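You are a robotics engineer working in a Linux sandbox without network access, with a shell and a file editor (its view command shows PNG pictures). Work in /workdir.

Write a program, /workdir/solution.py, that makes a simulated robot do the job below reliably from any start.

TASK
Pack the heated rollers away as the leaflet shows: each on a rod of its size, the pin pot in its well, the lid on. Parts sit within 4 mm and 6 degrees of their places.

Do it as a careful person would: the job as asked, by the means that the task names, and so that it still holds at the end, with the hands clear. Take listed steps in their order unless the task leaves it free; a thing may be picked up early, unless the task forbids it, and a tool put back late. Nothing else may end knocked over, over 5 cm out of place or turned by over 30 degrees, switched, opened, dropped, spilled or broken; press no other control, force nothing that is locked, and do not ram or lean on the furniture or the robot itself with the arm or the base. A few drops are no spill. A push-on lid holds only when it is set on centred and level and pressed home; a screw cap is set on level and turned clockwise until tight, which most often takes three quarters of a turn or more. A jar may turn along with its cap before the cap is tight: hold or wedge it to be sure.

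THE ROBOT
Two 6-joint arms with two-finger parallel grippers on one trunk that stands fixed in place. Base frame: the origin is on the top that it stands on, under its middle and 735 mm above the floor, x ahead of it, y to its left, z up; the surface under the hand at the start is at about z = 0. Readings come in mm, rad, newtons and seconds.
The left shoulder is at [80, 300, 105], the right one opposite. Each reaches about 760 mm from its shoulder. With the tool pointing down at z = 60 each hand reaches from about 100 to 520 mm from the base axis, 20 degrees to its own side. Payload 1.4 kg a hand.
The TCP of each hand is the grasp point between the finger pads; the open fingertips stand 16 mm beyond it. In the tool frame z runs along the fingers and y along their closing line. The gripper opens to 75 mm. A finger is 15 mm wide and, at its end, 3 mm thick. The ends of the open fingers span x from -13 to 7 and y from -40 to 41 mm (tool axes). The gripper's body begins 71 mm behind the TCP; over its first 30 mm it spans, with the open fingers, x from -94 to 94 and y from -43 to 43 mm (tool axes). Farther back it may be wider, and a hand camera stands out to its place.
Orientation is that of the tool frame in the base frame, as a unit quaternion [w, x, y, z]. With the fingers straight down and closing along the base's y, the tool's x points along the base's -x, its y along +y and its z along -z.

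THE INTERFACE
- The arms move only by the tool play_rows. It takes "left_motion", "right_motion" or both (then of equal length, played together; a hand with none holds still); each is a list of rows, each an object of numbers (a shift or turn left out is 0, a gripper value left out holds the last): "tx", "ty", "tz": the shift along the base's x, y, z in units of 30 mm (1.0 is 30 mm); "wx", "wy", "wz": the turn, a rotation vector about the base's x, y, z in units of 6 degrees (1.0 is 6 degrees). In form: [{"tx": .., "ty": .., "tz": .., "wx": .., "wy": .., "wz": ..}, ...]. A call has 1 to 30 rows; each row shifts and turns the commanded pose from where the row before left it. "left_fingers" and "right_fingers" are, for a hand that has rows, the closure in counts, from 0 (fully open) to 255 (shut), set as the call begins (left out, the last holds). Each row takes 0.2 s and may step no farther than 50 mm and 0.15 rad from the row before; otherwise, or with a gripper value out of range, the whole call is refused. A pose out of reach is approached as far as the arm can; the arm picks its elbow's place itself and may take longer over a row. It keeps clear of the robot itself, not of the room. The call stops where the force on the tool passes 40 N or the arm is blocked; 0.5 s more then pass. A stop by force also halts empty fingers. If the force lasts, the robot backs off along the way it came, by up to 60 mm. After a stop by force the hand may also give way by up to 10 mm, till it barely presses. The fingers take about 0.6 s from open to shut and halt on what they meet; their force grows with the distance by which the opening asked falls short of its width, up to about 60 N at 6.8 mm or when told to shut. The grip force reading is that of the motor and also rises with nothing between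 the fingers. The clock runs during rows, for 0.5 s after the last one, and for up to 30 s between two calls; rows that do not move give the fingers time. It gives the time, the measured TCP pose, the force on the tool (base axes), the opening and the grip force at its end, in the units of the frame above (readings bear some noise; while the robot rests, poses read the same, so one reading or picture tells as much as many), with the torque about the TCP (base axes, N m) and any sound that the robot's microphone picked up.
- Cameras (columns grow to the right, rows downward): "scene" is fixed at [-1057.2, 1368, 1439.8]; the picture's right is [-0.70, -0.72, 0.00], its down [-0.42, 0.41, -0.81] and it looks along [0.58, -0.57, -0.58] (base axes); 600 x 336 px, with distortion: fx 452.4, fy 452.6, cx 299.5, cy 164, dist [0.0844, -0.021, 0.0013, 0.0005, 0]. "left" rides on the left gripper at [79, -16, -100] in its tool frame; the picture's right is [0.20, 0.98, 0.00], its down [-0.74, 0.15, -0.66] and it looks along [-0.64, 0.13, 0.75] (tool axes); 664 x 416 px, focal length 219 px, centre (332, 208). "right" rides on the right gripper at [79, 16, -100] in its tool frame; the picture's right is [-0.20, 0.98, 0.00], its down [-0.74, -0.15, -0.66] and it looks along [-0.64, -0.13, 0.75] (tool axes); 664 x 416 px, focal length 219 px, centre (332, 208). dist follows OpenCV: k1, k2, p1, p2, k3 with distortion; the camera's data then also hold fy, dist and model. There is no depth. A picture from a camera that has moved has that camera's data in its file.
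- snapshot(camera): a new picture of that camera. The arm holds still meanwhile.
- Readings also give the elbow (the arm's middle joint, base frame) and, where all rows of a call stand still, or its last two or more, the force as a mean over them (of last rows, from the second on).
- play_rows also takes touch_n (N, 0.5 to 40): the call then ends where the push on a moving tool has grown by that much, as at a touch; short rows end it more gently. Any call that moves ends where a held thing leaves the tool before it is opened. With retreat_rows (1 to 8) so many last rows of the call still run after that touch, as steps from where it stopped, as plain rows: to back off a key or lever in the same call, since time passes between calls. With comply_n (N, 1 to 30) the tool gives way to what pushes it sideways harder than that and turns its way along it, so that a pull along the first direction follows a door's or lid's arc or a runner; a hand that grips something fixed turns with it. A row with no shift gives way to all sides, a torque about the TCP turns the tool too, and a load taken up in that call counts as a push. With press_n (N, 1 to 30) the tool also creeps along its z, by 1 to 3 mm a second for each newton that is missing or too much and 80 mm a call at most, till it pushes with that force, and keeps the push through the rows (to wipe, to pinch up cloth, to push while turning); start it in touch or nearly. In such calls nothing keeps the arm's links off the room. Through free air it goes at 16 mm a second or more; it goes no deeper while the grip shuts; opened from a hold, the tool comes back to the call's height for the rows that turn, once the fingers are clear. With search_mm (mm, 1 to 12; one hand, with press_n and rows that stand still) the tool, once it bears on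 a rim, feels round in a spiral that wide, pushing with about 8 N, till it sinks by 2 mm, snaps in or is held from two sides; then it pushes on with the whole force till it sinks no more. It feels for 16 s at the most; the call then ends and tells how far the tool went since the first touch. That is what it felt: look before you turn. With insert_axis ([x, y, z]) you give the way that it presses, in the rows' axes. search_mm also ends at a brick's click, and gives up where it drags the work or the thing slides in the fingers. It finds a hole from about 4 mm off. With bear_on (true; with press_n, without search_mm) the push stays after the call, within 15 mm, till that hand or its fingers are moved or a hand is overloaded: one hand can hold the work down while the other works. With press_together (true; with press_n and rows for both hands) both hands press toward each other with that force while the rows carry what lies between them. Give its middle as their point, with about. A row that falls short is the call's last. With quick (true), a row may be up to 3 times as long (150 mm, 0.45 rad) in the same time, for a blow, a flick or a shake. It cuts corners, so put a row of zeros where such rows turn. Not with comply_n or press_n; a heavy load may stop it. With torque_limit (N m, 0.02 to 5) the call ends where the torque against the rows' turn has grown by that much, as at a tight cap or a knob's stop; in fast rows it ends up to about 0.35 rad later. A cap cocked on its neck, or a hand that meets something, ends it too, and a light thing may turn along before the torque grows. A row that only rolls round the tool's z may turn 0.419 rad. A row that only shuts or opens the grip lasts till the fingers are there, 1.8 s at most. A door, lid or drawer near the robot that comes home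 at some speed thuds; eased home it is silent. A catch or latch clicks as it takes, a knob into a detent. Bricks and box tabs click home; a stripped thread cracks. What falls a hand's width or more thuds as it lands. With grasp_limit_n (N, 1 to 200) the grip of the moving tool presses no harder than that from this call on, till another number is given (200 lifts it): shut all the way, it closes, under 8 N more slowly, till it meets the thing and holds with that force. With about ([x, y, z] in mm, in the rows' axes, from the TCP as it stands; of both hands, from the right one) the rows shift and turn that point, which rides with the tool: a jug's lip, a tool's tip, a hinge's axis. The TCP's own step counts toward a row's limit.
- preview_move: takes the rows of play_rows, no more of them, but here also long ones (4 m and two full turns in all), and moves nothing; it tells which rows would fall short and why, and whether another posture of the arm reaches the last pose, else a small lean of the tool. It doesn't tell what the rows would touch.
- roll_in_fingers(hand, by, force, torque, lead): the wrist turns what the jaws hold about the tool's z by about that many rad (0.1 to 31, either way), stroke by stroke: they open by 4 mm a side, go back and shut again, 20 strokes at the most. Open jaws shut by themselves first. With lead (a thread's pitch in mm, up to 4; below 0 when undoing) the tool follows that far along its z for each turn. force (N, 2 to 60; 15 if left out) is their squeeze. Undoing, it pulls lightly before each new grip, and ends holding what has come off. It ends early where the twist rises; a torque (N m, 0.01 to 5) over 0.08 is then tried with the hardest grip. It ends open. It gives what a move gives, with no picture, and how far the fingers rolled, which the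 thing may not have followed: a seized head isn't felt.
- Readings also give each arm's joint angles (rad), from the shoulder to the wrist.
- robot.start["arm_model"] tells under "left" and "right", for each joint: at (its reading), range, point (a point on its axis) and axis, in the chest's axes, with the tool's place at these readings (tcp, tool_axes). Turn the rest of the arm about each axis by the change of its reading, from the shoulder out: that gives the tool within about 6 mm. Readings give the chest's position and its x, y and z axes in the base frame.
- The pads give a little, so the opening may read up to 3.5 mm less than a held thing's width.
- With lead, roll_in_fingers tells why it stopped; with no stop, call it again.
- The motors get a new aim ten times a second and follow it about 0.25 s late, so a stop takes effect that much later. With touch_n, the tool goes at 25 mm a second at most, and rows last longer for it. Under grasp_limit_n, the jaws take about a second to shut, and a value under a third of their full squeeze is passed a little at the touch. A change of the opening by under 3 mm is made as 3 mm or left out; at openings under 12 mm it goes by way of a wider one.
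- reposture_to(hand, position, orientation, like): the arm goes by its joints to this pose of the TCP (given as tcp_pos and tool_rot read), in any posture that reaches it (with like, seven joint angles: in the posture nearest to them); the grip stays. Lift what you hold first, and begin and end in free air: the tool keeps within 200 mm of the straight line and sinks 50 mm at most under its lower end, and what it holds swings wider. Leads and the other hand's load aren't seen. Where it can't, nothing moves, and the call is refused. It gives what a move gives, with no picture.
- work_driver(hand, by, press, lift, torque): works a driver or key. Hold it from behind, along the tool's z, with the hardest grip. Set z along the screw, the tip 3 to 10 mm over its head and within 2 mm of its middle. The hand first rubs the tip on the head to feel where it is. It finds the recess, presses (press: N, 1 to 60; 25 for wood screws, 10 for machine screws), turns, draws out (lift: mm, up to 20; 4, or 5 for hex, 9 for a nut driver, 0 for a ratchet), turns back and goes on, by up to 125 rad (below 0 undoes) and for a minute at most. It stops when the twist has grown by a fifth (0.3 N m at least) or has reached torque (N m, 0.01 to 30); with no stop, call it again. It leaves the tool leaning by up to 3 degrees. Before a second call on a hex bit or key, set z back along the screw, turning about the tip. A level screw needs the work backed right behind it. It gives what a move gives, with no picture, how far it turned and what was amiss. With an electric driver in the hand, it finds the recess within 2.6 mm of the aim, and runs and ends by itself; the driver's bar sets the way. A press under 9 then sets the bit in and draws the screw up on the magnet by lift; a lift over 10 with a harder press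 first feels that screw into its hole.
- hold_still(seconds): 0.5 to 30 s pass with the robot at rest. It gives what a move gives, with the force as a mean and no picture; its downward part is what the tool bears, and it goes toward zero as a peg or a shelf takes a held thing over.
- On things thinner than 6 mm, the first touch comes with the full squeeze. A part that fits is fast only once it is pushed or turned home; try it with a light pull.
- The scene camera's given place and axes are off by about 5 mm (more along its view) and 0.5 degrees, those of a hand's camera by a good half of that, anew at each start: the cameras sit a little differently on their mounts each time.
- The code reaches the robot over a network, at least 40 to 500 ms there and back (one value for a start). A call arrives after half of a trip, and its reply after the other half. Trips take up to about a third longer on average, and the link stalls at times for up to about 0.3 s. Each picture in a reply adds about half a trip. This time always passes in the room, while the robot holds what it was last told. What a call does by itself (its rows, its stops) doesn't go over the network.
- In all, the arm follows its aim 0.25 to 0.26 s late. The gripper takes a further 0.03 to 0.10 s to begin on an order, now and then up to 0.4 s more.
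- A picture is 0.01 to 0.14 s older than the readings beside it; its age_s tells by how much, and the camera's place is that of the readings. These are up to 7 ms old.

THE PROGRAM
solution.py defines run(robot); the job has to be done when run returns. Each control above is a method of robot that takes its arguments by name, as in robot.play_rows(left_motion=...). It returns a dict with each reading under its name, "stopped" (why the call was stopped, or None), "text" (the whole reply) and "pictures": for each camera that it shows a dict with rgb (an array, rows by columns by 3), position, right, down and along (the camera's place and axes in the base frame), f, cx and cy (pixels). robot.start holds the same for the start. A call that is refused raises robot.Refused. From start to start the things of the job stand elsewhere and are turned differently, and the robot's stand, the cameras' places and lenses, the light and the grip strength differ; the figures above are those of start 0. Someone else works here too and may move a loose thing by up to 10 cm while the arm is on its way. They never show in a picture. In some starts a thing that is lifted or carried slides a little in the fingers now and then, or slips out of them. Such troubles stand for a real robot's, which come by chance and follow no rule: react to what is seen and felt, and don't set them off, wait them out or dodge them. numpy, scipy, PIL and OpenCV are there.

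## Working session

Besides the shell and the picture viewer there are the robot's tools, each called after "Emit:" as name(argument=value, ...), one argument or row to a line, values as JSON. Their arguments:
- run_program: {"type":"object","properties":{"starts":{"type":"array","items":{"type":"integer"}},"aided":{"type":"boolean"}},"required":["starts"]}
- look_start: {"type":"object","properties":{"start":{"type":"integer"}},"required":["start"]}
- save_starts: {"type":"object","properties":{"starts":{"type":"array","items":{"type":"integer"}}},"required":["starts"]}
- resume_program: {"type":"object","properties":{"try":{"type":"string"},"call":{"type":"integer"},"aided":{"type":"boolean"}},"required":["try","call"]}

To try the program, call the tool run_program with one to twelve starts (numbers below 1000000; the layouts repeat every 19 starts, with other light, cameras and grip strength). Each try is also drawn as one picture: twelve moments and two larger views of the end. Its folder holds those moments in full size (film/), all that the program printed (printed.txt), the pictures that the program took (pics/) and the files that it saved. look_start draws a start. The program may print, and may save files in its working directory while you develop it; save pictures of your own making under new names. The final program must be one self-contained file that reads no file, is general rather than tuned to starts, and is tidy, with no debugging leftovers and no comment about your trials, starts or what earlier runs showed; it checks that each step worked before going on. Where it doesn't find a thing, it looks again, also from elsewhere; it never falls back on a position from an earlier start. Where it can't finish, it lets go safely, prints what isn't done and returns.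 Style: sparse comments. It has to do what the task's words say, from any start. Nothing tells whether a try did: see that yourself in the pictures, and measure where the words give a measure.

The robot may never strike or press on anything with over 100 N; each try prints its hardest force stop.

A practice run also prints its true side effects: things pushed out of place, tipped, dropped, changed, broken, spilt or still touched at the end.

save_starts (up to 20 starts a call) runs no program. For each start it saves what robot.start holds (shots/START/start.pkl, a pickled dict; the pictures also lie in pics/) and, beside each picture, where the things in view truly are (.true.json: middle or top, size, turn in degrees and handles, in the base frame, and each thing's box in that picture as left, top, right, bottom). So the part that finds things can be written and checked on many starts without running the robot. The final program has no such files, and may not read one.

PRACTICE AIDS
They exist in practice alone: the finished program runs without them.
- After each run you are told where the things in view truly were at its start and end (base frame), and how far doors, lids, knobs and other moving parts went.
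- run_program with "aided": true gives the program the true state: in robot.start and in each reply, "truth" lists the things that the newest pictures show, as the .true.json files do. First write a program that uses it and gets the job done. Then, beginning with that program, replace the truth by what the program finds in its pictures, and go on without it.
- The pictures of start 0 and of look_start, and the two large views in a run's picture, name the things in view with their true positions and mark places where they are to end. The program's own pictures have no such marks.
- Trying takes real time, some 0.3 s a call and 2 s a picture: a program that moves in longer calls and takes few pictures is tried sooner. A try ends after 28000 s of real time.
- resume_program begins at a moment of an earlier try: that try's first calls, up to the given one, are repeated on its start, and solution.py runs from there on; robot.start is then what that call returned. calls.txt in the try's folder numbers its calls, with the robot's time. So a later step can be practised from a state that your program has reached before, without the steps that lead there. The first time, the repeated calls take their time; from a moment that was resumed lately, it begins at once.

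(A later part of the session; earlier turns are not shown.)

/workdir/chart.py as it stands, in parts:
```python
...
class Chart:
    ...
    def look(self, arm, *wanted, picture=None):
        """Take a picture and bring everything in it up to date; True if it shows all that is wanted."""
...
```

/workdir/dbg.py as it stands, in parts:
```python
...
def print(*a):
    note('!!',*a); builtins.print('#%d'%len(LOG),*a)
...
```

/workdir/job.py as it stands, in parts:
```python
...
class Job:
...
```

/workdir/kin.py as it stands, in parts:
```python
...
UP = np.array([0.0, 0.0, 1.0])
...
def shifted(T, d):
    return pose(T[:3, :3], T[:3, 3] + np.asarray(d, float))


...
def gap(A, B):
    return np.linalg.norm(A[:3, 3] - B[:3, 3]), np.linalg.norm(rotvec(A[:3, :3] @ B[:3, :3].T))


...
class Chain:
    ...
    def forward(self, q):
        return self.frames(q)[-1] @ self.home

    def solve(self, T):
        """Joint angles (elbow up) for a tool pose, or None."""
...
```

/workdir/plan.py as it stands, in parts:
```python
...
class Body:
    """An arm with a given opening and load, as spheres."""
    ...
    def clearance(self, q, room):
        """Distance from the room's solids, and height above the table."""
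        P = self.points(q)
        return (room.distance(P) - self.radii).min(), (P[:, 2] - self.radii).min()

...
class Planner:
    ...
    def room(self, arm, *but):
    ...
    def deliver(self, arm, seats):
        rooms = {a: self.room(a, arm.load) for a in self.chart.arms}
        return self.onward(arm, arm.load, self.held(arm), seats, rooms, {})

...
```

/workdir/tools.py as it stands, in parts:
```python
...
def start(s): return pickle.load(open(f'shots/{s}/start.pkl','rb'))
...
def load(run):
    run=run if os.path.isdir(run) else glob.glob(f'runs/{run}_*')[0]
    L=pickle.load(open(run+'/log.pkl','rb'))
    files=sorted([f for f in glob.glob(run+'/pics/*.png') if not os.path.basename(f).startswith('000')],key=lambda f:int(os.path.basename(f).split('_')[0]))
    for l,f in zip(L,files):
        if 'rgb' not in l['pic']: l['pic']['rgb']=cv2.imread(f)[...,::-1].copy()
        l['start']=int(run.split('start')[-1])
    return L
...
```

```bash
cd /workdir && cat plan.py
```

```text
from chart import *
#--

# ---------------------------------------------------------------- planning

SAFE_HEIGHT = 116.0
FIXTURES = [box([0, 0, -500], [3000, 3000, 500]), drum([15, 0, 500], 48, 500),
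            drum([60, 300, 70], 62, 70), drum([60, -300, 70], 62, 70)]


def hand_spheres(width, camera):
    """Spheres (x, y, z, radius) in the tool frame that fill the gripper and its camera."""
    spheres = []
    for z in (13, 7, 0, -8, -17, -28, -40, -52):
        r = np.interp(z, [-52, -17, 0], [12, 3.5, 1.5])
        back = np.interp(z, [-52, -44, 9], [-55, -42, -6])
        for x in np.linspace(back + r, 7 - r, 3 if z > -20 else 4):
            spheres += [[x, s * (width / 2 + r), z, r] for s in (1, -1)]
    palm = grid(np.linspace(-83, -3, 6), np.linspace(-37, 37, 5), [-77, -100], [14])
    stalk = [[*(camera + s * np.array([-75, 0, -40])), 22 - 12 * s] for s in (0, 0.3, 0.6)]
    wrist = [[-44, 0, -135, 48], [-44, 0, -185, 48], [-44, 0, -235, 45]]
    return np.vstack([spheres, palm, stalk, wrist])


class Body:
    """An arm with a given opening and load, as spheres."""

    def __init__(self, arm, width, load=None, grasp=None):
        self.arm, self.chain = arm, arm.chain
        self.hand = hand_spheres(width, arm.mount[:3, 3])
        if load:
            self.hand = np.vstack([self.hand, np.insert(apply(inv(grasp), load.skin), 3, 1.0, axis=1)])
        elbow, wrist = self.chain.point[2:4]
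        self.forearm = elbow + np.outer(np.linspace(0, 1, 5), wrist - elbow)
        self.radii = np.concatenate([self.hand[:, 3], np.full(5, 45.0)])

    def points(self, q):
        frames = self.chain.frames(q)
        return np.vstack([apply(frames[-1] @ self.chain.home, self.hand[:, :3]), apply(frames[2], self.forearm)])

    def clearance(self, q, room):
        """Distance from the room's solids, and height above the table."""
        P = self.points(q)
        return (room.distance(P) - self.radii).min(), (P[:, 2] - self.radii).min()

    def cost(self, poses, room):
        """How awkward it is to take these poses."""
        path = []
        for T in poses:
            path.append(self.arm.solve(T, 0.06))
            if path[-1] is None:
                return math.inf
        clear = math.inf
        for q in path:
            clear = min(clear, self.clearance(q, room)[0])
            if clear < 1.5:
                return math.inf
        slack = min(self.chain.slack(q - self.arm.bias) for q in path)
        return 0.15 / slack + 8 / clear + 0.3 * path[0][5] ** 2

    def route(self, goal, room):
        """Postures that lead to a goal clear of the room, and high where that is possible."""
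        start, rng = self.arm.joints, np.random.default_rng(0)
        ends = np.minimum(self.clearance(start, room), self.clearance(goal, room))
        limits = np.minimum(ends - [1.5, 3], [15, SAFE_HEIGHT - 4])

        def free(a, b, limits):
            n = max(2, int(np.abs(b - a).max() / 0.035))
            shares = sorted((np.arange(n) + 0.5) / n, key=lambda s: abs(s - 0.5))
            return all((np.array(self.clearance(a + (b - a) * s, room)) >= limits).all() for s in shares)

        def raised(q):
            T = self.chain.forward(q)
            inward = unit((self.chain.base - T[:3, 3]) * [1, 1, 0])
            shift = UP * rng.uniform(10, 110) + inward * rng.uniform(-20, 120) + rng.normal(0, 15, 3)
            turn = cross(UP, inward) * rng.uniform(-0.2, 0.5)
            return self.arm.solve(twisted(T, np.concatenate([shift, turn]), T[:3, 3]), 0.06)

        ways = [[]]
        for _ in range(60):
            ways += [[raised(start + (goal - start) * rng.uniform())], [raised(start), raised(goal)]]
        ways = [[start] + way + [goal] for way in ways if all(q is not None for q in way)]
        ways.sort(key=lambda way: np.abs(np.diff(way, axis=0) * [2, 2, 2, 1, 1, 0.5]).max(1).sum())
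        for bounds in (limits, limits * [1, 0], np.minimum(limits, [5, 0])):
            for way in ways:
                if all(free(a, b, bounds) for a, b in zip(way, way[1:])):
                    return way[1:]
        raise Setback(f'no free way for the {self.arm.side} arm')


Move = namedtuple('Move', 'cost arm T seat', defaults=(None, None, None))
NO_MOVE = Move(math.inf)
SPINS = [pose(rot(UP * a)) for a in np.arange(24) * math.pi / 12]
FLIP = pose(np.diag([1.0, -1.0, -1.0]))


def above(T, rises):
    return [shifted(T, UP * rise) for rise in rises]


def cheapest(moves):
    return min(moves, key=lambda move: move.cost, default=NO_MOVE)


class Planner:
    """Chooses grasps and places. A grasp is the tool's pose in the frame of the thing held."""
    UPRIGHT_LEANS, LYING_LEANS = (22, 12, 30, 37), (62, 57, 67, -47)
    RISES, LID_RISES = (0, 20, 45), (0, 10, 25, 40, 58, 76)

    def __init__(self, chart):
        self.chart = chart

    def room(self, arm, *but):
        chart, solids = self.chart, list(FIXTURES)
        for thing in chart.known():
            if thing not in but and thing is not arm.load:
                solids += placed(thing.T, thing.solids)
        for other in chart.arms:
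            if other is not arm:
                frames = other.chain.frames(other.joints)
                solids += placed(other.tool, [box([0, 0, -115], [97, 50, 130])])
                solids += [drum(apply(T, point), 55, 55) for T, point in zip(frames[1:4], other.chain.point[1:4])]
        return Room(solids)

    @staticmethod
    def grasp(part, lean):
        back = max(0, 20 - part.radius) if abs(lean) > 45 else 0
        return tool_pose(UP * (part.half - 13), 0, math.radians(lean)) @ pose(None, -UP * back)

    @staticmethod
    def opening(thing):
        return 2 * thing.radius + 20 if isinstance(thing, Part) else 44

    @staticmethod
    def entry(part, seat):
        """How far above its seat a part is clear of the rods and rollers."""
        return SAFE_HEIGHT - 4 - (seat[2, 3] - part.half)

    def pick(self, arm, part, T, lean, room):
        body, grasp = Body(arm, self.opening(part)), self.grasp(part, lean)
        ends = [T] if isinstance(part, Pot) else [T, T @ FLIP]
        tools = [end @ spin @ grasp for end in ends for spin in SPINS]
        return cheapest(Move(body.cost(above(tool, self.RISES), room) + 3 * tool[2, 1] ** 2, arm, tool)
                        for tool in tools if tool[2, 2] < -0.65 and abs(tool[2, 1]) < 0.55)

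    def place(self, arm, part, grasp, T, rises, room):
        body = Body(arm, 2 * part.radius + 8)
        return cheapest(Move(body.cost(above(T @ spin @ grasp, rises), room), arm, T @ spin @ grasp) for spin in SPINS)

    def insertion(self, arm, part, grasp, seats, room):
        moves = []
        for seat in seats:
            top = self.entry(part, seat)
            move = self.place(arm, part, grasp, self.chart.heater.T @ seat, (0, top, top / 2), room)
            moves.append(move._replace(seat=seat))
        return cheapest(moves)

    def spots(self, part, seats):
        """Free places for a part to stand on, the handiest first."""
        chart = self.chart
        xy = grid(np.arange(140, 441, 25), np.arange(-325, 326, 25))
        floor = chart.floor(xy)
        solids = FIXTURES[1:]
        for thing in chart.known():
            if thing is not part:
                solids += placed(thing.T, thing.solids[thing is chart.tray:])
        free = Room(solids).distance(np.column_stack([xy, floor + 8])) - part.radius
        detour = sum(np.linalg.norm(xy - T[:2, 3], axis=1) for T in (part.T, chart.heater.T @ seats[0]))
        cost = detour / 250 + 40 / np.maximum(free, 1)
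        return [(cost[i], pose(None, [*xy[i], floor[i] + part.half])) for i in np.argsort(cost)
                if free[i] > 18 and floor[i] < Heater.PLATE]

    def onward(self, arm, part, grasp, seats, rooms, memo):
        """Where an arm best takes a part: onto a seat, or to a spot from where it can be put there."""
        direct = self.insertion(arm, part, grasp, seats, rooms[arm])
        tilt = math.degrees(math.acos(-grasp[2, 2]))
        direct = direct._replace(cost=direct.cost + ((tilt - 22) / 12) ** 2)
        if direct.cost < 4:
            return direct
        if not memo:
            ways = [(self.insertion(a, part, self.grasp(part, lean), seats, rooms[a]).cost + ((lean - 22) / 12) ** 2,
                     a, lean) for a in self.chart.arms for lean in self.UPRIGHT_LEANS]
            memo['ways'] = sorted((way for way in ways if way[0] < math.inf), key=lambda way: way[0])[:3]
            memo['spots'] = self.spots(part, seats)
        relays = []
        for k, (cost, spot) in enumerate(memo['spots']):
            down = self.place(arm, part, grasp, spot, self.RISES, rooms[arm])
            if down.cost < math.inf:
                if k not in memo:
                    memo[k] = min((c + self.pick(a, part, spot, lean, rooms[a]).cost for c, a, lean in memo['ways']),
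                                  default=math.inf)
                if memo[k] < math.inf:
                    relays.append(down._replace(cost=down.cost + memo[k] + cost))
            if len(relays) == 12:
                break
        return cheapest(relays + [direct])

    def fetch(self, part, seats):
        """The best way to pick a part up."""
        rooms, memo, best = {arm: self.room(arm, part) for arm in self.chart.arms}, {}, NO_MOVE
        leans = self.UPRIGHT_LEANS if abs(part.T[2, 2]) > 0.7 else self.LYING_LEANS
        picks = [(self.pick(arm, part, part.T, lean, rooms[arm]), lean) for arm in self.chart.arms for lean in leans]
        for move, lean in sorted(picks, key=lambda pick: pick[0].cost):
            if move.cost + 0.5 < best.cost:
                then = self.onward(move.arm, part, self.grasp(part, lean), seats, rooms, memo)
                best = cheapest([best, move._replace(cost=move.cost + then.cost)])
        return best

    @staticmethod
    def held(arm):
        """The grasp on a part, with the end that is held as its top."""
        return arm.grasp if arm.grasp[2, 3] > 0 or isinstance(arm.load, Pot) else FLIP @ arm.grasp

    def deliver(self, arm, seats):
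        rooms = {a: self.room(a, arm.load) for a in self.chart.arms}
        return self.onward(arm, arm.load, self.held(arm), seats, rooms, {})

    def lid_way(self, arm, T, grasp, rises):
        """Tool poses that hold the lid this high over a pose, its far side tipped up as the reach needs; the least tip."""
        axis = T[:3, 0] * (1 if (T[:3, 3] - arm.chain.base) @ T[:3, 1] > 0 else -1)
        tip, tips, poses = 0.0, [], []
        for rise in rises:
            while True:
                tipped = twisted(T, np.concatenate([UP * Lid.HALF[1] * math.sin(tip), axis * tip]), T[:3, 3])
                tool = shifted(tipped @ grasp, UP * rise)
                if tip > 0.65 or arm.solve(tool, 0.065) is not None:
                    break
                tip += 0.025
            tips.append(tip)
            poses.append(tool)
        return poses, tips[0]

    def lid_place(self, arm, grasp, room):
        body, moves = Body(arm, 30), []
        for spin in SPINS[::12]:
            seat = shifted(spin, UP * Heater.LEDGE)
            poses, tip = self.lid_way(arm, self.chart.heater.T @ seat, grasp, self.LID_RISES)
            if tip < 0.2:
                moves.append(Move(body.cost(poses, room) + 60 * tip + gap(poses[0], poses[-1])[1], arm, poses[-1], seat))
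        return cheapest(moves)

    def lid_fetch(self):
        lid, moves = self.chart.lid, []
        for arm in self.chart.arms:
            body, room = Body(arm, self.opening(lid)), self.room(arm, lid)
            for lean in range(-30, 41, 5):
                grasp = tool_pose(UP * (Lid.TOP + 17.5), 0, math.radians(lean))
                then = self.lid_place(arm, grasp, room).cost + ((lean - 10) / 15) ** 2
                for spin in SPINS[::12]:
                    poses, tip = self.lid_way(arm, lid.T @ spin, grasp, (0, 30, 60))
                    if tip < 0.2:
                        moves.append(Move(body.cost(poses, room) + 40 * tip + then, arm, poses[0]))
        return cheapest(moves)
```

```bash
cd /workdir && cat job.py dbg.py show.py
```

```text
from plan import *
#--

# ---------------------------------------------------------------- the job

# Places to look from: side, bearing (degrees, outward), distance from the arm's foot, height, lean.
FIRST_VIEWS = [('left', -35, 230, 195, 12), ('left', -35, 330, 215, 20), ('left', 25, 220, 195, 10),
               ('right', -50, 300, 210, 20), ('right', -15, 190, 190, 8)]
MORE_VIEWS = [(side, bearing, *stance) for side in ('left', 'right') for bearing in (-72, -45, -15, 20, 55)
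              for stance in ((200, 190, 8), (370, 205, 22))]
REST = (32, 230, 215, 18)
GRIP_N = {'pin pot': 18, 'lid': 35}


class Job:
    def __init__(self, robot):
        self.arms = {side: Arm(robot, side) for side in ('left', 'right')}
        self.chart = Chart(list(self.arms.values()))
        self.planner = Planner(self.chart)
        self.seats = {size + ' roller': [pose(None, [x, y, Heater.PLATE + 31]) for y in (31, -31)]
                      for size, (x, _) in Heater.RODS.items()}
        self.seats['pin pot'] = [pose(None, [*Heater.WELL, Heater.PLATE + 27])]

    # Moving about

    @staticmethod
    def stance(arm, bearing, distance, z, lean):
        heading = math.radians(bearing) * arm.sign
        place = arm.chain.base[:2] + distance * np.array([math.cos(heading), math.sin(heading)])
        return tool_pose([*place, z], heading, math.radians(lean))

    def travel(self, arm, T):
        goal = arm.solve(T, 0.0)
        if goal is None:
            raise Setback(f'the {arm.side} arm does not reach that far')
        body = Body(arm, arm.width, arm.load, arm.grasp if arm.load else None)
        self.expect(arm, arm.follow(body.route(goal, self.planner.room(arm))))

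    def expect(self, arm, done=True):
        """Make sure that a move ended as planned and that the load is still held."""
        if arm.load and arm.width < arm.load.girth - 7:
            thing, arm.load = arm.load, None
            thing.T = self.chart.resting(thing, arm.tool @ arm.mount @ arm.held)
            self.chart.lost.add(thing)
            raise Setback(f'the {thing.name} is not in the fingers')
        if not done:
            raise Setback(f'the {arm.side} arm was stopped: {arm.reply["stopped"] or "out of reach"}')

    def withdraw(self, arm, height=60):
        """Go straight up, as far as the arm reaches."""
        for rise in range(height, 0, -5):
            if arm.solve(shifted(arm.tool, UP * rise)) is not None:
                return arm.line(shifted(arm.tool, UP * rise), step=12)
        return True

    def rest(self, arm):
        T = self.stance(arm, *REST)
        if gap(arm.tool, T)[0] > 25:
            self.travel(arm, T)

    def take_turn(self, arm):
        for other in self.arms.values():
            if other is not arm:
                self.rest(other)

    # Looking

    def need(self, arm, *things):
        """Look, and look once more if need be, for things that have to be in view."""
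        self.expect(arm)
        if not (self.chart.look(arm, *things) or self.chart.look(arm, *things)):
            missing = [thing.name for thing in things if thing not in self.chart.fits]
            raise Setback(f'the {" and the ".join(missing)} cannot be seen where expected')

    def look_from(self, side, *stance):
        arm = self.arms[side]
        self.take_turn(arm)
        self.travel(arm, self.stance(arm, *stance))
        self.chart.look(arm)

    def survey(self):
        for arm in self.arms.values():
            arm.line(twisted(arm.tool, np.array([-20, 0, 70, 0, -0.35, 0]), arm.tool[:3, 3]))
        for view in FIRST_VIEWS:
            self.look_from(*view)

    def search(self):
        """Look from more and more places until all that is lost is found."""
        views = list(MORE_VIEWS)
        while views and (lost := [thing for thing in self.chart.things if thing in self.chart.lost and not thing.plain]):
            if lost[0].T is not None:
                views.sort(key=lambda v: gap(self.stance(self.arms[v[0]], *v[1:]), lost[0].T)[0])
            try:
                self.look_from(*views.pop(0))
            except Setback as setback:
                print(setback)

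    # Handling

    def pick(self, move, thing):
        arm, chart = move.arm, self.chart
        grasp, planned = inv(thing.T) @ move.T, thing.T
        self.take_turn(arm)
        arm.grip(Planner.opening(thing))
        self.travel(arm, self.over(arm, move.T))
        self.need(arm, thing)
        T = self.carried_along(thing, planned) @ grasp
        if gap(T, move.T)[0] > 20 or gap(T, move.T)[1] > 0.3:
            raise Setback(f'the {thing.name} is not where it was')
        arm.reach(self.over(arm, T, 30), step=15)
        self.need(arm, thing)
        T = self.carried_along(thing, planned) @ grasp
        if Body(arm, arm.width).clearance(arm.chain.solve(T), self.planner.room(arm, thing))[0] < -1:
            raise Setback(f'there is no room to take the {thing.name}')
        self.expect(arm, arm.reach(T, step=5, touch_n=14))
        arm.held = inv(arm.tool @ arm.mount) @ thing.T
        arm.grip(0, GRIP_N.get(thing.name, 25))
        if not -5 < arm.width - thing.girth < 4:
            self.release(arm, thing)
            raise Setback(f'the fingers missed the {thing.name}')
        arm.load = thing
        self.expect(arm, self.withdraw(arm, 40))
        self.need(arm, thing)

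    @staticmethod
    def carried_along(thing, planned):
        """A thing's present pose, chosen among its like poses to be nearest to the planned one."""
        if isinstance(thing, Part):
            axis = thing.T[:3, 2] * (1 if thing.T[:3, 2] @ planned[:3, 2] > 0 else -1)
            return pose(steered(planned, axis)[:3, :3], thing.T[:3, 3])
        return min((thing.T @ spin for spin in SPINS[::12]), key=lambda T: gap(T, planned)[1])

    @staticmethod
    def over(arm, T, rise=45):
        """The pose that far above T, leaning outward if the reach needs it."""
        axis = cross(unit((T[:3, 3] - arm.chain.base) * [1, 1, 0]), UP)
        for tip in np.arange(0, 0.5, 0.03):
            high = twisted(T, np.concatenate([UP * rise, axis * tip]), T[:3, 3])
            if arm.solve(high, 0.05) is not None:
                break
        return high

    def release(self, arm, thing):
        arm.grip(thing.girth + 10)
        arm.load = None
        self.withdraw(arm, 45)

    @staticmethod
    def upright(arm, place):
        """The tool pose that holds its part upright with its middle at a place."""
        T = arm.tool @ arm.mount @ arm.held
        return pose(steered(T, UP * np.sign(T[2, 2]))[:3, :3], place) @ arm.grasp

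    def set_down(self, move):
        arm, part, chart = move.arm, move.arm.load, self.chart
        spot = (move.T @ inv(self.planner.held(arm)))[:3, 3]
        self.take_turn(arm)
        self.travel(arm, shifted(move.T, UP * 45))
        self.need(arm, part)
        arm.reach(self.upright(arm, spot + UP * 16), step=10)
        self.need(arm, part)
        spot[2] = chart.floor(spot[:2]) + part.half
        if self.planner.room(arm).distance(spot + UP * 20 + part.skin).min() < 4:
            raise Setback(f'the place for the {part.name} is not free')
        self.expect(arm, arm.line(self.upright(arm, spot + UP * 6), step=4))
        arm.line(self.upright(arm, spot - UP * 5), step=2, free=False, touch_n=5)
        self.expect(arm)
        chart.put(part, chart.resting(part, arm.tool @ arm.mount @ arm.held), 3, 1)
        self.release(arm, part)
        self.need(arm, part)

    def offset(self, arm, seat):
        """Where the lower end of the held part is, from where it ends up on its seat; and its tilt."""
        part = arm.load
        axis = top_end(part.T)
        return part.T[:3, 3] + (UP - axis) * part.half - (self.chart.heater.T @ seat)[:3, 3], math.acos(min(axis[2], 1))

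    def centre(self, arm, seat, rise):
        """Bring the held part to hang upright over its seat, by eye."""
        for _ in range(6):
            self.expect(arm, arm.line(self.upright(arm, (self.chart.heater.T @ seat)[:3, 3] + UP * rise), step=10))
            self.need(arm, self.chart.heater, arm.load)
            away, tilt = self.offset(arm, seat)
            if math.hypot(*away[:2]) < 0.7 and tilt < 0.03:
                break

    def insert(self, move):
        arm, part, seat, heater = move.arm, move.arm.load, move.seat, self.chart.heater
        rim = (Heater.WELL_TOP if isinstance(part, Pot) else Heater.ROD_TOP) - Heater.PLATE
        entry, planned = Planner.entry(part, seat), heater.T @ seat
        self.take_turn(arm)
        self.travel(arm, shifted(move.T, UP * entry))
        self.need(arm, heater, part)
        if gap(heater.T @ seat, planned)[0] > 20:
            raise Setback('the heater is not where it was')
        if entry > rim + 25:
            self.centre(arm, seat, entry)
        for _ in range(4):
            self.centre(arm, seat, rim + 5)
            arm.line(self.upright(arm, (heater.T @ seat)[:3, 3] + UP * (rim - 9)), step=2, free=False, touch_n=12)
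            self.need(arm, heater, part)
            away, _ = self.offset(arm, seat)
            if away[2] < rim - 4 and math.hypot(*away[:2]) < 3:
                break
            self.expect(arm, self.withdraw(arm, 15))
        else:
            raise Setback(f'the {part.name} does not go in')
        arm.line(self.upright(arm, (heater.T @ seat)[:3, 3] - UP), step=4, free=False, touch_n=12)
        self.expect(arm)
        part.seat = seat
        self.release(arm, part)
        self.confirm(arm, part)

    def confirm(self, arm, thing):
        """Look whether a thing that was let go sits on its seat."""
        self.need(arm, self.chart.heater)
        if not self.chart.seated(thing):
            thing.seat = None
            self.chart.lost.add(thing)
            raise Setback(f'the {thing.name} does not sit in its place')

    def cover(self, arm):
        chart, lid, heater = self.chart, self.chart.lid, self.chart.heater
        move = self.planner.lid_place(arm, arm.grasp, self.planner.room(arm))
        if move.cost == math.inf:
            raise Setback('the lid cannot be brought over the heater')
        planned = heater.T
        self.take_turn(arm)
        self.travel(arm, move.T)

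        def way(*rises):
            return self.planner.lid_way(arm, heater.T @ move.seat, arm.grasp, rises)[0]

        self.need(arm, heater, lid)
        if gap(heater.T, planned)[0] > 20:
            raise Setback('the heater is not where it was')
        for rise in (76, 58, 40, 25):
            self.expect(arm, arm.line(way(rise)[0], step=6, touch_n=14))
        for _ in range(5):
            self.expect(arm, arm.line(way(11)[0], step=4))
            self.need(arm, heater, lid)
            if np.abs(apply(lid.T, lid.skin) - apply(way(11)[0] @ inv(arm.grasp), lid.skin)).max() < 1.3:
                break
        arm.line(shifted(way(0)[0], -UP * 4), step=2, free=False, touch_n=10)
        self.need(arm, heater, lid)
        lid.seat = move.seat
        self.release(arm, lid)
        self.confirm(arm, lid)

    # The order of work

    def missing(self):
        things = self.chart.parts + [self.chart.lid]
        return [thing for thing in things if thing.seat is None]

    def advance(self):
        """Do the next step that the state of things calls for."""
        chart = self.chart
        self.search()
        if chart.heater in chart.lost:
            raise Setback('the heater cannot be found')
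        holder = next((arm for arm in self.arms.values() if arm.load), None)
        name = holder.load.name if holder else self.missing()[0].name
        if name == 'lid':
            return self.cover(holder) if holder else self.pick(self.feasible(self.planner.lid_fetch(), name), chart.lid)
        seats = [s for s in self.seats[name] if not any(part.seat is s for part in chart.parts)]
        if holder:
            move = self.feasible(self.planner.deliver(holder, seats), name)
            return self.set_down(move) if move.seat is None else self.insert(move)
        parts = [part for part in self.missing() if part.name == name and part not in chart.lost]
        for part in sorted(parts, key=lambda part: -abs(part.T[2, 2])):
            move = self.planner.fetch(part, seats)
            if move.cost < math.inf:
                return self.pick(move, part)
        raise Setback(f'no {name} can be taken')

    @staticmethod
    def feasible(move, name):
        if move.cost == math.inf:
            raise Setback(f'there is no way to move the {name}')
        return move

    def recover(self):
        for arm in self.arms.values():
            if Body(arm, arm.width, arm.load, arm.grasp if arm.load else None).points(arm.joints)[:, 2].min() < SAFE_HEIGHT - 8:
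                self.withdraw(arm)

    def run(self):
        self.survey()
        setbacks = 0
        while self.missing() and setbacks < 6:
            try:
                self.advance()
            except Setback as setback:
                print(setback)
                setbacks += 1
                self.recover()
        for arm in self.arms.values():
            self.rest(arm)
        print('Not done:', [thing.name for thing in self.missing()])


def run(robot):
    Job(robot).run()

import pickle,copy,time,sys,io,builtins
np.set_printoptions(suppress=True,linewidth=200,precision=1)
LOG=[];TXT=[]
NAME={'heater':'roller heater','tray':'roller tray','leaflet':'roller leaflet','lid':'roller heater lid','pin pot':'hair pin pot'}
def note(*a): TXT.append(' '.join(map(str,a)))
def print(*a):
    note('!!',*a); builtins.print('#%d'%len(LOG),*a)
class Spy:
    def __init__(s,r): s.r=r;s.start=r.start;s.Refused=r.Refused;s.truth=None;s.pic=None
    def snapshot(s,**k):
        r=s.r.snapshot(**k);s.truth=r.get('truth');s.pic=r['pictures'][k['camera']];return r
    def __getattr__(s,n): return getattr(s.r,n)
def tpos(truth,th):
    c=[np.array(t['centre']) for t in truth or [] if t['name']==(NAME.get(th.name) or th.name.replace(' ',' hair '))]
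    return min(c,key=lambda c:np.linalg.norm(c-th.T[:3,3])) if c else None
_look=Chart.look
def look(self,arm,*wanted,picture=None):
    state=dict(P=self.P.copy(),err=[a.error.copy() for a in self.arms],q=[a.q.copy() for a in self.arms],last=[a.last_look for a in self.arms],width=arm.width,
        T=[t.T for t in self.things],seat=[t.seat for t in self.things],lost=[t in self.lost for t in self.things],bracket=[a.bracket for a in self.arms],
        load=[self.things.index(a.load) if a.load else None for a in self.arms],held=[a.held for a in self.arms],wanted=[self.things.index(t) for t in wanted])
    t=time.time();r=_look(self,arm,*wanted,picture=picture);spy=arm.robot
    LOG.append(dict(hand=arm.side,state=state,pic={k:v for k,v in spy.pic.items() if k!='rgb'},truth=spy.truth,fits=self.fits,tag=sys._getframe(2).f_code.co_name))
    s=''
    for th in wanted:
        if th in self.fits:
            c=tpos(spy.truth,th);s+=' %s %.2f/%d %s'%(th.name[:3],self.fits[th].score,self.fits[th].mass,th.T[:3,3])+('' if c is None else ' tru%s'%c)
            if th is arm.load:
                G=inv(arm.grasp);s+=' inhand %s %s'%(G[:3,3],np.degrees([np.arctan2(G[0,2],abs(G[2,2])),np.arcsin(G[1,2])]))
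        else: s+=' %s MISSING'%th.name
    note('#%d'%(len(LOG)-1),LOG[-1]['tag'],arm.side[0],s,'LOST '+','.join(t.name[:3] for t in self.lost) if self.lost else '')
    return r
Chart.look=look
_play=Arm.play
def play(self,aims,**k):
    r=_play(self,aims,**k);f=sys._getframe(1);chain=[]
    while f and f.f_code.co_name not in('advance','run'): chain.append(f.f_code.co_name);f=f.f_back
    extra=[l for l in self.reply['text'].split('\n') if not l.startswith(('clock','left_','right_','chest','left joints','right joints','truth'))]
    T=self.chain.forward(self.q)
    note('   ',self.side[0],'<'.join([c for c in chain if c not in('follow','line','wrapped')][:2]),len(aims),'err',T[:3,3]-aims[-1][:3,3],'F',np.array(self.reply[self.side+'_force']),'w',self.width,self.reply[self.side+'_grasp_force'],'t',self.reply['clock'],*[e[:200] for e in extra])
    return r
Arm.play=play
_off=Job.offset
def offset(self,arm,seat):
    r=_off(self,arm,seat);note('      away',r[0],'tilt %.1f'%np.degrees(r[1]));return r
Job.offset=offset
_seated=Chart.seated
def seated(self,th):
    r=_seated(self,th);f=self.fits.get(th);note('      seated',th.name,r,'%.2f'%f.score,None if f.T is None else (f.T[:3,3]-th.T[:3,3],round(np.degrees(np.arccos(min(1,f.T[2,2]))),1)));return r
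Chart.seated=seated
def run(robot):
    try: Job(Spy(robot)).run()
    finally:
        for l in LOG: l['fits']={th.name:dict(T=f.T,uv=f.traced.uv,m=f.traced.match(),score=f.score) for th,f in l['fits'].items() if f.T is not None} if 0 else [dict(name=th.name,T=f.T,uv=f.traced.uv,m=f.traced.match(),score=f.score) for th,f in l['fits'].items() if f.T is not None]
        pickle.dump(LOG,open('log.pkl','wb'));open('log.txt','w').write('\n'.join(TXT)+'\n')
from tools import *
import sys
def show(run,idx,cols=4,scale=.72,crop=None):
    L=load(run);ims=[]
    for i in idx:
        l=L[i];s=1 if crop is None else 2
        im=cv2.resize(l['pic']['rgb'],None,fx=s,fy=s,interpolation=cv2.INTER_CUBIC)
        for f in l['fits']:
            for uv,k in zip(f['uv'],f['m']): cv2.circle(im,tuple(int(v) for v in (uv+.5)*s),s-1,(0,255,0) if k>.4 else (255,0,0),-1)
        im=np.ascontiguousarray(im[::-1,::-1])
        if crop: im=np.ascontiguousarray(im[crop[1]*2:crop[3]*2,crop[0]*2:crop[2]*2])
        cv2.putText(im,'%d %s'%(i%len(L),l['tag']),(5,20),0,.7,(255,255,0),2);ims.append(im)
    sheet(ims,cols,'v/a.png',scale)
if __name__=='__main__':
    idx=eval(sys.argv[2])
    if len(sys.argv)>3: show(sys.argv[1],idx,min(len(idx),3),.8,(150,120,514,416))
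    else: show(sys.argv[1],idx,min(len(idx),3),.8 if len(idx)>3 else 1)
```

```bash
cd /workdir && ls runs runs/007*; cat runs/007*/log.txt; cat tools.py
```

```text
runs:
002_start1
003_start4
004_start4
005_start0
005_start1
005_start10
005_start11
005_start13
005_start16
005_start17
005_start2
005_start3
005_start5
005_start7
005_start9
006_start0
006_start1
007_start8

runs/007_start8:
calls.txt
film
film.png
log.pkl
log.txt
pics
printed.txt
solution.py
    l survey 5 err [-1.  -0.1 -2.2] F [ 1.2 -0.3 -0.5] w 74.9 0.0 t 1.7
    r survey 5 err [-1.6  0.1 -1.7] F [2.  0.2 2.1] w 74.9 0.1 t 3.3
    r travel<rest 8 err [ 3.1 -0.   1.4] F [ 1.5 -0.6  1.8] w 74.9 0.0 t 5.5
    l travel<look_from 8 err [-0.2 -1.4 -1. ] F [-0.2  0.7 -0.6] w 74.9 0.0 t 7.8
#0 survey l  LOST lar,med,lar,sma,lea
    l travel<look_from 5 err [-2.6  2.6 -2.4] F [-1.9  1.3 -2. ] w 74.9 0.1 t 11.5
#1 survey l  LOST lar
    l travel<look_from 15 err [ 0.9  0.2 -1. ] F [1.6 1.5 1.2] w 74.9 0.1 t 16.7
#2 survey l  LOST lar
    l travel<rest 3 err [-1.6 -1.8 -2. ] F [-0.4 -0.1 -1.9] w 74.9 0.1 t 18.2
    r travel<look_from 17 err [ 0.  -2.1  0.2] F [-2.  -1.6 -2.1] w 74.9 0.1 t 22.3
#3 survey r  LOST lar
    r travel<look_from 9 err [ 3.6 -0.   0.7] F [-0.1  1.4  0.4] w 74.9 0.1 t 25.4
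#4 survey r  
    r grip<pick 3 err [ 3.4 -0.5  0.7] F [-0.2 -0.1  0. ] w 58.1 0.1 t 28.9
    r travel<pick 8 err [-2.6 -0.7 -2.7] F [-3.7 -2.7 -0.9] w 58.1 0.2 t 31.2
#5 pick r  lar 0.81/94 [ 418.9 -188.5   34.8] tru[ 408. -194.   35.] 
    r reach<pick 2 err [-1.3 -0.2 -0.7] F [-0.3  0.   1.6] w 58.1 0.0 t 32.8
    r reach<pick 2 err [ 2.9 -0.2 -1.4] F [-2.2 -0.7 -0.6] w 58.1 0.2 t 33.8
#6 pick r  lar 0.83/96 [ 418.8 -188.9   34.9] tru[ 408. -194.   35.] 
    r reach<pick 7 err [-1.4 -1.9  0.7] F [ 0.3 -0.4  0.9] w 58.1 0.1 t 36.6
    r reach<pick 2 err [-1.  -0.4  1.2] F [0.  0.1 1.9] w 58.1 0.0 t 37.6
    r reach<pick 2 err [ 2.2 -0.4  1. ] F [-2.6 -1.  -1.2] w 58.1 0.3 t 38.6
    r grip<pick 8 err [ 2.6 -0.7  1.3] F [1.6 0.9 3.8] w 37.2 24.6 t 41.8
    r withdraw<pick 5 err [ 2.2 -1.1  0.1] F [3.2 1.2 0.4] w 37.2 24.3 t 43.4
#7 pick r  lar 0.76/61 [ 420.1 -189.9   78.4] tru[ 410. -195.   78.] inhand [ 4.9  0.1 16.5] [-21.5  -0.2] 
    r travel<insert 10 err [2.2 1.3 0.5] F [-2.9 -3.3 -3.4] w 37.2 24.5 t 46.7
#8 insert r  hea 0.85/138 [325.2  12.5   0.2] tru[322.   8.  48.] lar 0.87/70 [406.8  -4.3 142.2] tru[401. -10. 142.] inhand [ 4.1 -0.2 16.7] [-21.4  -0.2] 
    r centre<insert 3 err [-3.2  0.2 -3.1] F [3.4 2.7 1.8] w 37.2 24.6 t 48.3
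#9 centre r  hea 0.85/127 [325.3  11.9  -0.1] tru[322.   8.  48.] lar 0.88/71 [409.3 -15.2 127.5] tru[404. -20. 128.] inhand [ 4.  -0.4 16.6] [-21.5  -0.3] 
      away [-0.9 -2.4 55.4] tilt 0.9
    r centre<insert 2 err [-0.5 -2.9 -3.6] F [-1.  -1.1 -1.6] w 37.2 24.8 t 49.8
#10 centre r  hea 0.84/129 [325.   12.   -0.3] tru[322.   8.  48.] lar 0.88/71 [411.8 -13.2 131. ] tru[406. -18. 132.] inhand [ 3.9 -0.3 16.6] [-21.5  -0.2] 
      away [ 2.1 -0.1 59.3] tilt 0.2
    r centre<insert 2 err [ 0.7 -2.3 -1.5] F [-1.1 -1.  -2.1] w 37.2 25.2 t 51.3
#11 centre r  hea 0.85/129 [324.3  12.3  -0.5] tru[322.   8.  48.] lar 0.88/71 [409.8 -11.7 130.8] tru[405. -18. 132.] inhand [ 3.9 -0.3 16.6] [-21.5  -0.2] 
      away [ 0.6  0.9 59.3] tilt 0.2
    r centre<insert 2 err [-1.2  0.1 -1.4] F [ 1.9  0.6 -0.2] w 37.2 24.9 t 52.8
#12 centre r  hea 0.85/128 [324.2  12.   -0.6] tru[322.   8.  48.] lar 0.88/71 [409.4 -12.1 130.4] tru[404. -18. 132.] inhand [ 3.9 -0.3 16.6] [-21.5  -0.1] 
      away [ 0.3  0.8 59.1] tilt 0.0
    r centre<insert 2 err [-0.4  0.  -1.1] F [-0.4 -0.9 -1.9] w 37.2 24.6 t 54.3
#13 centre r  hea 0.84/130 [324.5  11.7  -0.8] tru[322.   8.  48.] lar 0.88/71 [410.1 -12.8 130.3] tru[405. -18. 132.] inhand [ 3.8 -0.4 16.6] [-21.5  -0.1] 
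      away [ 0.7  0.4 59.1] tilt 0.1
    r centre<insert 2 err [ 0.  -2.6 -2.7] F [3.6 2.4 1.2] w 37.2 24.7 t 55.7
#14 centre r  hea 0.85/125 [323.7  11.6  -0.8] tru[322.   8.  48.] lar 0.88/71 [408.  -13.7 127.8] tru[403. -19. 129.] inhand [ 3.9 -0.4 16.5] [-21.5  -0.1] 
      away [-0.9 -0.5 56.8] tilt 0.3
    r insert 7 err [ 0.8 -1.9 -2.1] F [4.6 3.2 1.7] w 37.2 25.0 t 58.2
#15 insert r  hea 0.86/125 [323.8  11.6  -0.9] tru[322.   8.  48.] lar 0.88/71 [409.1 -12.9 115.2] tru[404. -18. 117.] inhand [ 3.8 -0.4 16.5] [-21.5  -0.1] 
      away [ 0.2  0.4 44.3] tilt 0.0
    r insert 13 err [ 1.  -2.4  0.7] F [2.1 2.6 6.2] w 37.2 24.6 t 61.8
    r grip<release 3 err [ 0.6 -2.4 -0.9] F [1.5 0.9 1.3] w 48.3 0.1 t 63.2
    r withdraw<release 7 err [ 2.6 -1.5 -0.1] F [-3.2 -3.4 -0.9] w 48.3 0.1 t 65.2
#16 confirm r  hea 0.86/124 [324.2  11.4  -1. ] tru[322.   8.  48.] 
      seated large roller True 0.77 (array([0.5, 0.3, 1.8]), np.float64(0.6))
    r grip<pick 3 err [ 2.  -1.6 -0. ] F [-2.7 -1.9 -1.6] w 58.1 0.0 t 68.5
    r travel<pick 25 err [ 0.2 -1.7 -1.9] F [0.  0.1 0. ] w 58.1 0.0 t 74.2
#17 pick r  lar 0.83/93 [ 289.9 -316.7   22.9] tru[ 276. -318.   23.] 
    r reach<pick 2 err [-2.3 -1.6  0.1] F [ 0.2 -0.8  1.4] w 58.1 0.0 t 75.9
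#18 pick r  lar 0.83/89 [ 290.1 -316.7   22.8] tru[ 276. -318.   23.] 
    r reach<pick 7 err [-1.4 -1.8 -0.1] F [-0.6  1.1  1.6] w 58.1 0.1 t 78.6
    r grip<pick 8 err [-1.9 -1.8 -0.9] F [0.  0.3 0.1] w 36.5 25.6 t 81.8
    r withdraw<pick 5 err [-0.5 -2.1 -4.5] F [ 0.6 -0.6 -1.6] w 36.5 25.5 t 83.4
#19 pick r  lar 0.82/63 [ 290.1 -317.    61.7] tru[ 276. -318.   62.] inhand [14.  -1.5 10.4] [58. -0.] 
!! no free way for the right arm
    r withdraw<recover 5 err [-0.  -2.3 -3.9] F [ 0.  -0.2 -1.7] w 36.5 25.4 t 87.2
!! no free way for the right arm
!! no free way for the right arm
!! no free way for the right arm
!! no free way for the right arm
!! no free way for the right arm
    r travel<rest 15 err [-0.5  2.6 -1.7] F [-0.2  1.2 -2.2] w 36.5 24.8 t 98.2
!! Not done: ['large roller', 'medium roller', 'medium roller', 'small roller', 'small roller', 'pin pot', 'lid']
import json,pickle,numpy as np,cv2
def truth(s):
    d={}
    return json.load(open(f'shots/{s}/pics/000_scene.true.json'))['things']
def start(s): return pickle.load(open(f'shots/{s}/start.pkl','rb'))
def sheet(ims,cols,name,scale=1):
    h=max(i.shape[0] for i in ims); w=max(i.shape[1] for i in ims)
    rows=(len(ims)+cols-1)//cols
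    out=np.zeros((rows*h,cols*w,3),np.uint8)
    for k,i in enumerate(ims):
        out[k//cols*h:k//cols*h+i.shape[0],k%cols*w:k%cols*w+i.shape[1]]=i
    if scale!=1: out=cv2.resize(out,None,fx=scale,fy=scale,interpolation=cv2.INTER_AREA if scale<1 else cv2.INTER_CUBIC)
    cv2.imwrite(name,out[...,::-1])
from kin import *
def camT(p):
    u,_,vt=np.linalg.svd(np.array([p['right'],p['down'],p['along']]).T)
    return pose(u@vt,p['position'])
def proj(p,P,T=None):
    T=camT(p) if T is None else T
    c=apply(inv(T),P); x=c[...,0]/c[...,2]; y=c[...,1]/c[...,2]
    if 'dist' in p:
        k1,k2,p1,p2,k3=p['dist']; r=x*x+y*y; g=1+r*(k1+r*(k2+r*k3))
        x,y=x*g+2*p1*x*y+p2*(r+2*x*x),y*g+p1*(r+2*y*y)+2*p2*x*y
    return np.stack([x*p['f']+p['cx'],y*p.get('fy',p['f'])+p['cy']],-1)
def ortho(p,T,z,w,h,s,camera=None):
    X,Y=np.meshgrid(np.arange(-w,w,1/s),np.arange(h,-h,-1/s))
    uv=proj(p,apply(T,np.stack([X,Y,0*X+z],-1)),camera).astype(np.float32)
    im=cv2.remap(p['rgb'],uv[...,0],uv[...,1],cv2.INTER_CUBIC)
    for x in range(-w//20*20,w,20):
        im[::4,int((x+w)*s)%im.shape[1]]=(255,255,0) if x else (255,0,0)
    for y in range(-h//20*20,h,20):
        im[int((h-y)*s)%im.shape[0],::4]=(255,255,0) if y else (255,0,0)
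    return im
def zoom(im,x0,y0,x1,y1,s,grid=20):
    o=cv2.resize(np.ascontiguousarray(im[y0:y1,x0:x1]),None,fx=s,fy=s,interpolation=cv2.INTER_CUBIC)
    if grid:
        for x in range((x0//grid+1)*grid,x1,grid):
            o[::6,int((x-x0+.5)*s)]=(255,255,0); cv2.putText(o,str(x),(int((x-x0)*s),10),0,.35,(255,0,0),1)
        for y in range((y0//grid+1)*grid,y1,grid):
            o[int((y-y0+.5)*s),::6]=(255,255,0); cv2.putText(o,str(y),(0,int((y-y0)*s)),0,.35,(255,0,0),1)
    return o
from vis import *
def nominal(hand):
    s=1 if hand=='right' else -1
    u,_,vt=np.linalg.svd(np.array([[-0.2035*s,0.979,0],[-0.739,-0.154*s,-0.656],[-0.642,-0.133*s,0.755]]).T)
    return pose(u@vt,[79,15.7*s,-100.3])
def mkview(l):
    M=nominal(l['hand']); return View(l['pic'],camT(l['pic'])@inv(M),M,l['width'])
def draw(view,fits,s=2,crop=None,flip=True,im=None):
    im=cv2.resize((view.rgb*255).astype(np.uint8),None,fx=s,fy=s,interpolation=cv2.INTER_CUBIC) if im is None else im
    pts=[]
    for f in fits:
        if f is None or f.T is None: continue
        m=f.traced.match()
        for uv,k in zip(f.traced.uv,m):
            cv2.circle(im,tuple(int(v) for v in (uv+.5)*s),1,(0,255,0) if k>.4 else (255,0,0),-1); pts.append(uv)
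    if crop and pts:
        c=(np.min(pts,0)+np.max(pts,0))/2*s; w,h=crop
        x=int(np.clip(c[0]-w/2,0,im.shape[1]-w));y=int(np.clip(c[1]-h/2,0,im.shape[0]-h)); im=im[y:y+h,x:x+w]
    return np.ascontiguousarray(im[::-1,::-1]) if flip else im
import glob,os
def load(run):
    run=run if os.path.isdir(run) else glob.glob(f'runs/{run}_*')[0]
    L=pickle.load(open(run+'/log.pkl','rb'))
    files=sorted([f for f in glob.glob(run+'/pics/*.png') if not os.path.basename(f).startswith('000')],key=lambda f:int(os.path.basename(f).split('_')[0]))
    for l,f in zip(L,files):
        if 'rgb' not in l['pic']: l['pic']['rgb']=cv2.imread(f)[...,::-1].copy()
        l['start']=int(run.split('start')[-1])
    return L
def true_pose(s,name,k=0):
    t=[t for t in truth(s%19) if t['name']==name][k]
    R=rot([0,0,np.radians(t['yaw'])])
    if t['tilt']>45: R=R@rot([np.pi/2,0,0])
    c=list(t['centre'])
    if 'hair' not in name: c[2]=0
    return pose(R,c)
```

```bash
cd /workdir && cat > restore.py <<'EOF'
from tools import *
from job import *
np.set_printoptions(suppress=True,linewidth=200,precision=2)
class Fake:
    def __init__(s,st): s.start=st;s.pic=None
    def snapshot(s,camera): return {'pictures':{camera:s.pic}}
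def restore(run,i,look=True,L=None):
    L=L or load(run);l=L[i];st=l['state']
    robot=Fake(start(l['start']%19));job=Job(robot);c=job.chart
    c.P=st['P'].copy()
    for k,a in enumerate(c.arms):
        a.error=st['err'][k].copy();a.q=st['q'][k];a.last_look=st['last'][k];a.bracket=st['bracket'][k]
        a.load=None if st['load'][k] is None else c.things[st['load'][k]];a.held=st['held'][k]
    arm=job.arms[l['hand']];arm.width=st['width']
    for t,T,seat in zip(c.things,st['T'],st['seat']):
        t.T=T;t.seat=seat
        if seat is not None and t.name in job.seats: t.seat=min(job.seats[t.name],key=lambda s:gap(s,seat)[0])
    c.lost={t for t,x in zip(c.things,st['lost']) if x}
    robot.pic=l['pic']
    if look: c.look(arm,*[c.things[k] for k in st['wanted']])
    return job,arm
EOF
cat > t1.py <<'EOF'
from restore import *
job,arm=restore('007',19)
seats=[s for s in job.seats['large roller'] if not any(p.seat is s for p in job.chart.parts)]
m=job.planner.deliver(arm,seats);print(m.cost,m.T,m.seat)
goal=arm.solve(shifted(m.T,UP*45),0);print(goal,arm.joints)
b=Body(arm,arm.width,arm.load,arm.grasp);room=job.planner.room(arm)
print(b.clearance(goal,room),b.clearance(arm.joints,room))
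for s in np.linspace(0,1,11):
    q=arm.joints+(goal-arm.joints)*s
    print(s,b.clearance(q,room),arm.chain.forward(q)[:3,3])
for t in job.chart.things: print(t.name,t.T[:3,3])
EOF
python t1.py
```

```text
5.276507771680771 [[ -0.46  -0.5    0.73 363.11]
 [ -0.26   0.87   0.42 175.59]
 [ -0.85   0.    -0.53  48.4 ]
 [  0.     0.     0.     1.  ]] None
[1.12 0.56 1.51 0.15 2.07 0.35] [-0.54  0.34  1.91  1.31  1.17  0.71]
(np.float64(40.30853389296981), np.float64(43.98227667976615)) (np.float64(30.774073622265096), np.float64(41.26981806893771))
0.0 (np.float64(30.774073622265096), np.float64(41.26981806893771)) [ 295.5  -333.65   62.8 ]
0.1 (np.float64(5.278239692960341), np.float64(15.241475970173791)) [ 320.15 -318.35   43.32]
0.2 (np.float64(-15.700303623257298), np.float64(-6.980906719964679)) [ 349.23 -296.68   27.97]
0.30000000000000004 (np.float64(-23.53342654630518), np.float64(-23.53342654630518)) [ 380.36 -266.03   17.49]
0.4 (np.float64(-33.6447885246435), np.float64(-33.64478852464349)) [ 410.21 -224.75   12.41]
0.5 (np.float64(-36.85265075901634), np.float64(-36.852650759016335)) [ 434.86 -172.45   13.01]
0.6000000000000001 (np.float64(-33.025104765371566), np.float64(-33.02510476537157)) [ 450.29 -110.18   19.31]
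0.7000000000000001 (np.float64(-22.364580153735176), np.float64(-22.36458015373517)) [452.91 -40.33  31.08]
0.8 (np.float64(-19.198976576233466), np.float64(-5.393987163181876)) [440.01  33.53  47.85]
0.9 (np.float64(-8.39313114074713), np.float64(17.074103716253454)) [410.1  107.07  68.91]
1.0 (np.float64(40.30853389296981), np.float64(43.98227667976615)) [363.09 175.63  93.39]
heater [325.26  11.92  -1.41]
large roller [410.23 -12.67  70.62]
large roller [ 290.08 -317.03   61.68]
medium roller [ 345.3  -191.33   33.97]
medium roller [ 420.93 -326.03   34.7 ]
small roller [ 274.73 -208.05   15.75]
small roller [ 425.33 -257.34   34.78]
pin pot [ 357.7  -287.21   29.39]
lid [294.27 367.58  -3.19]
tray [ 347.71 -252.21    1.45]
leaflet [631.31   8.67   0.69]
```

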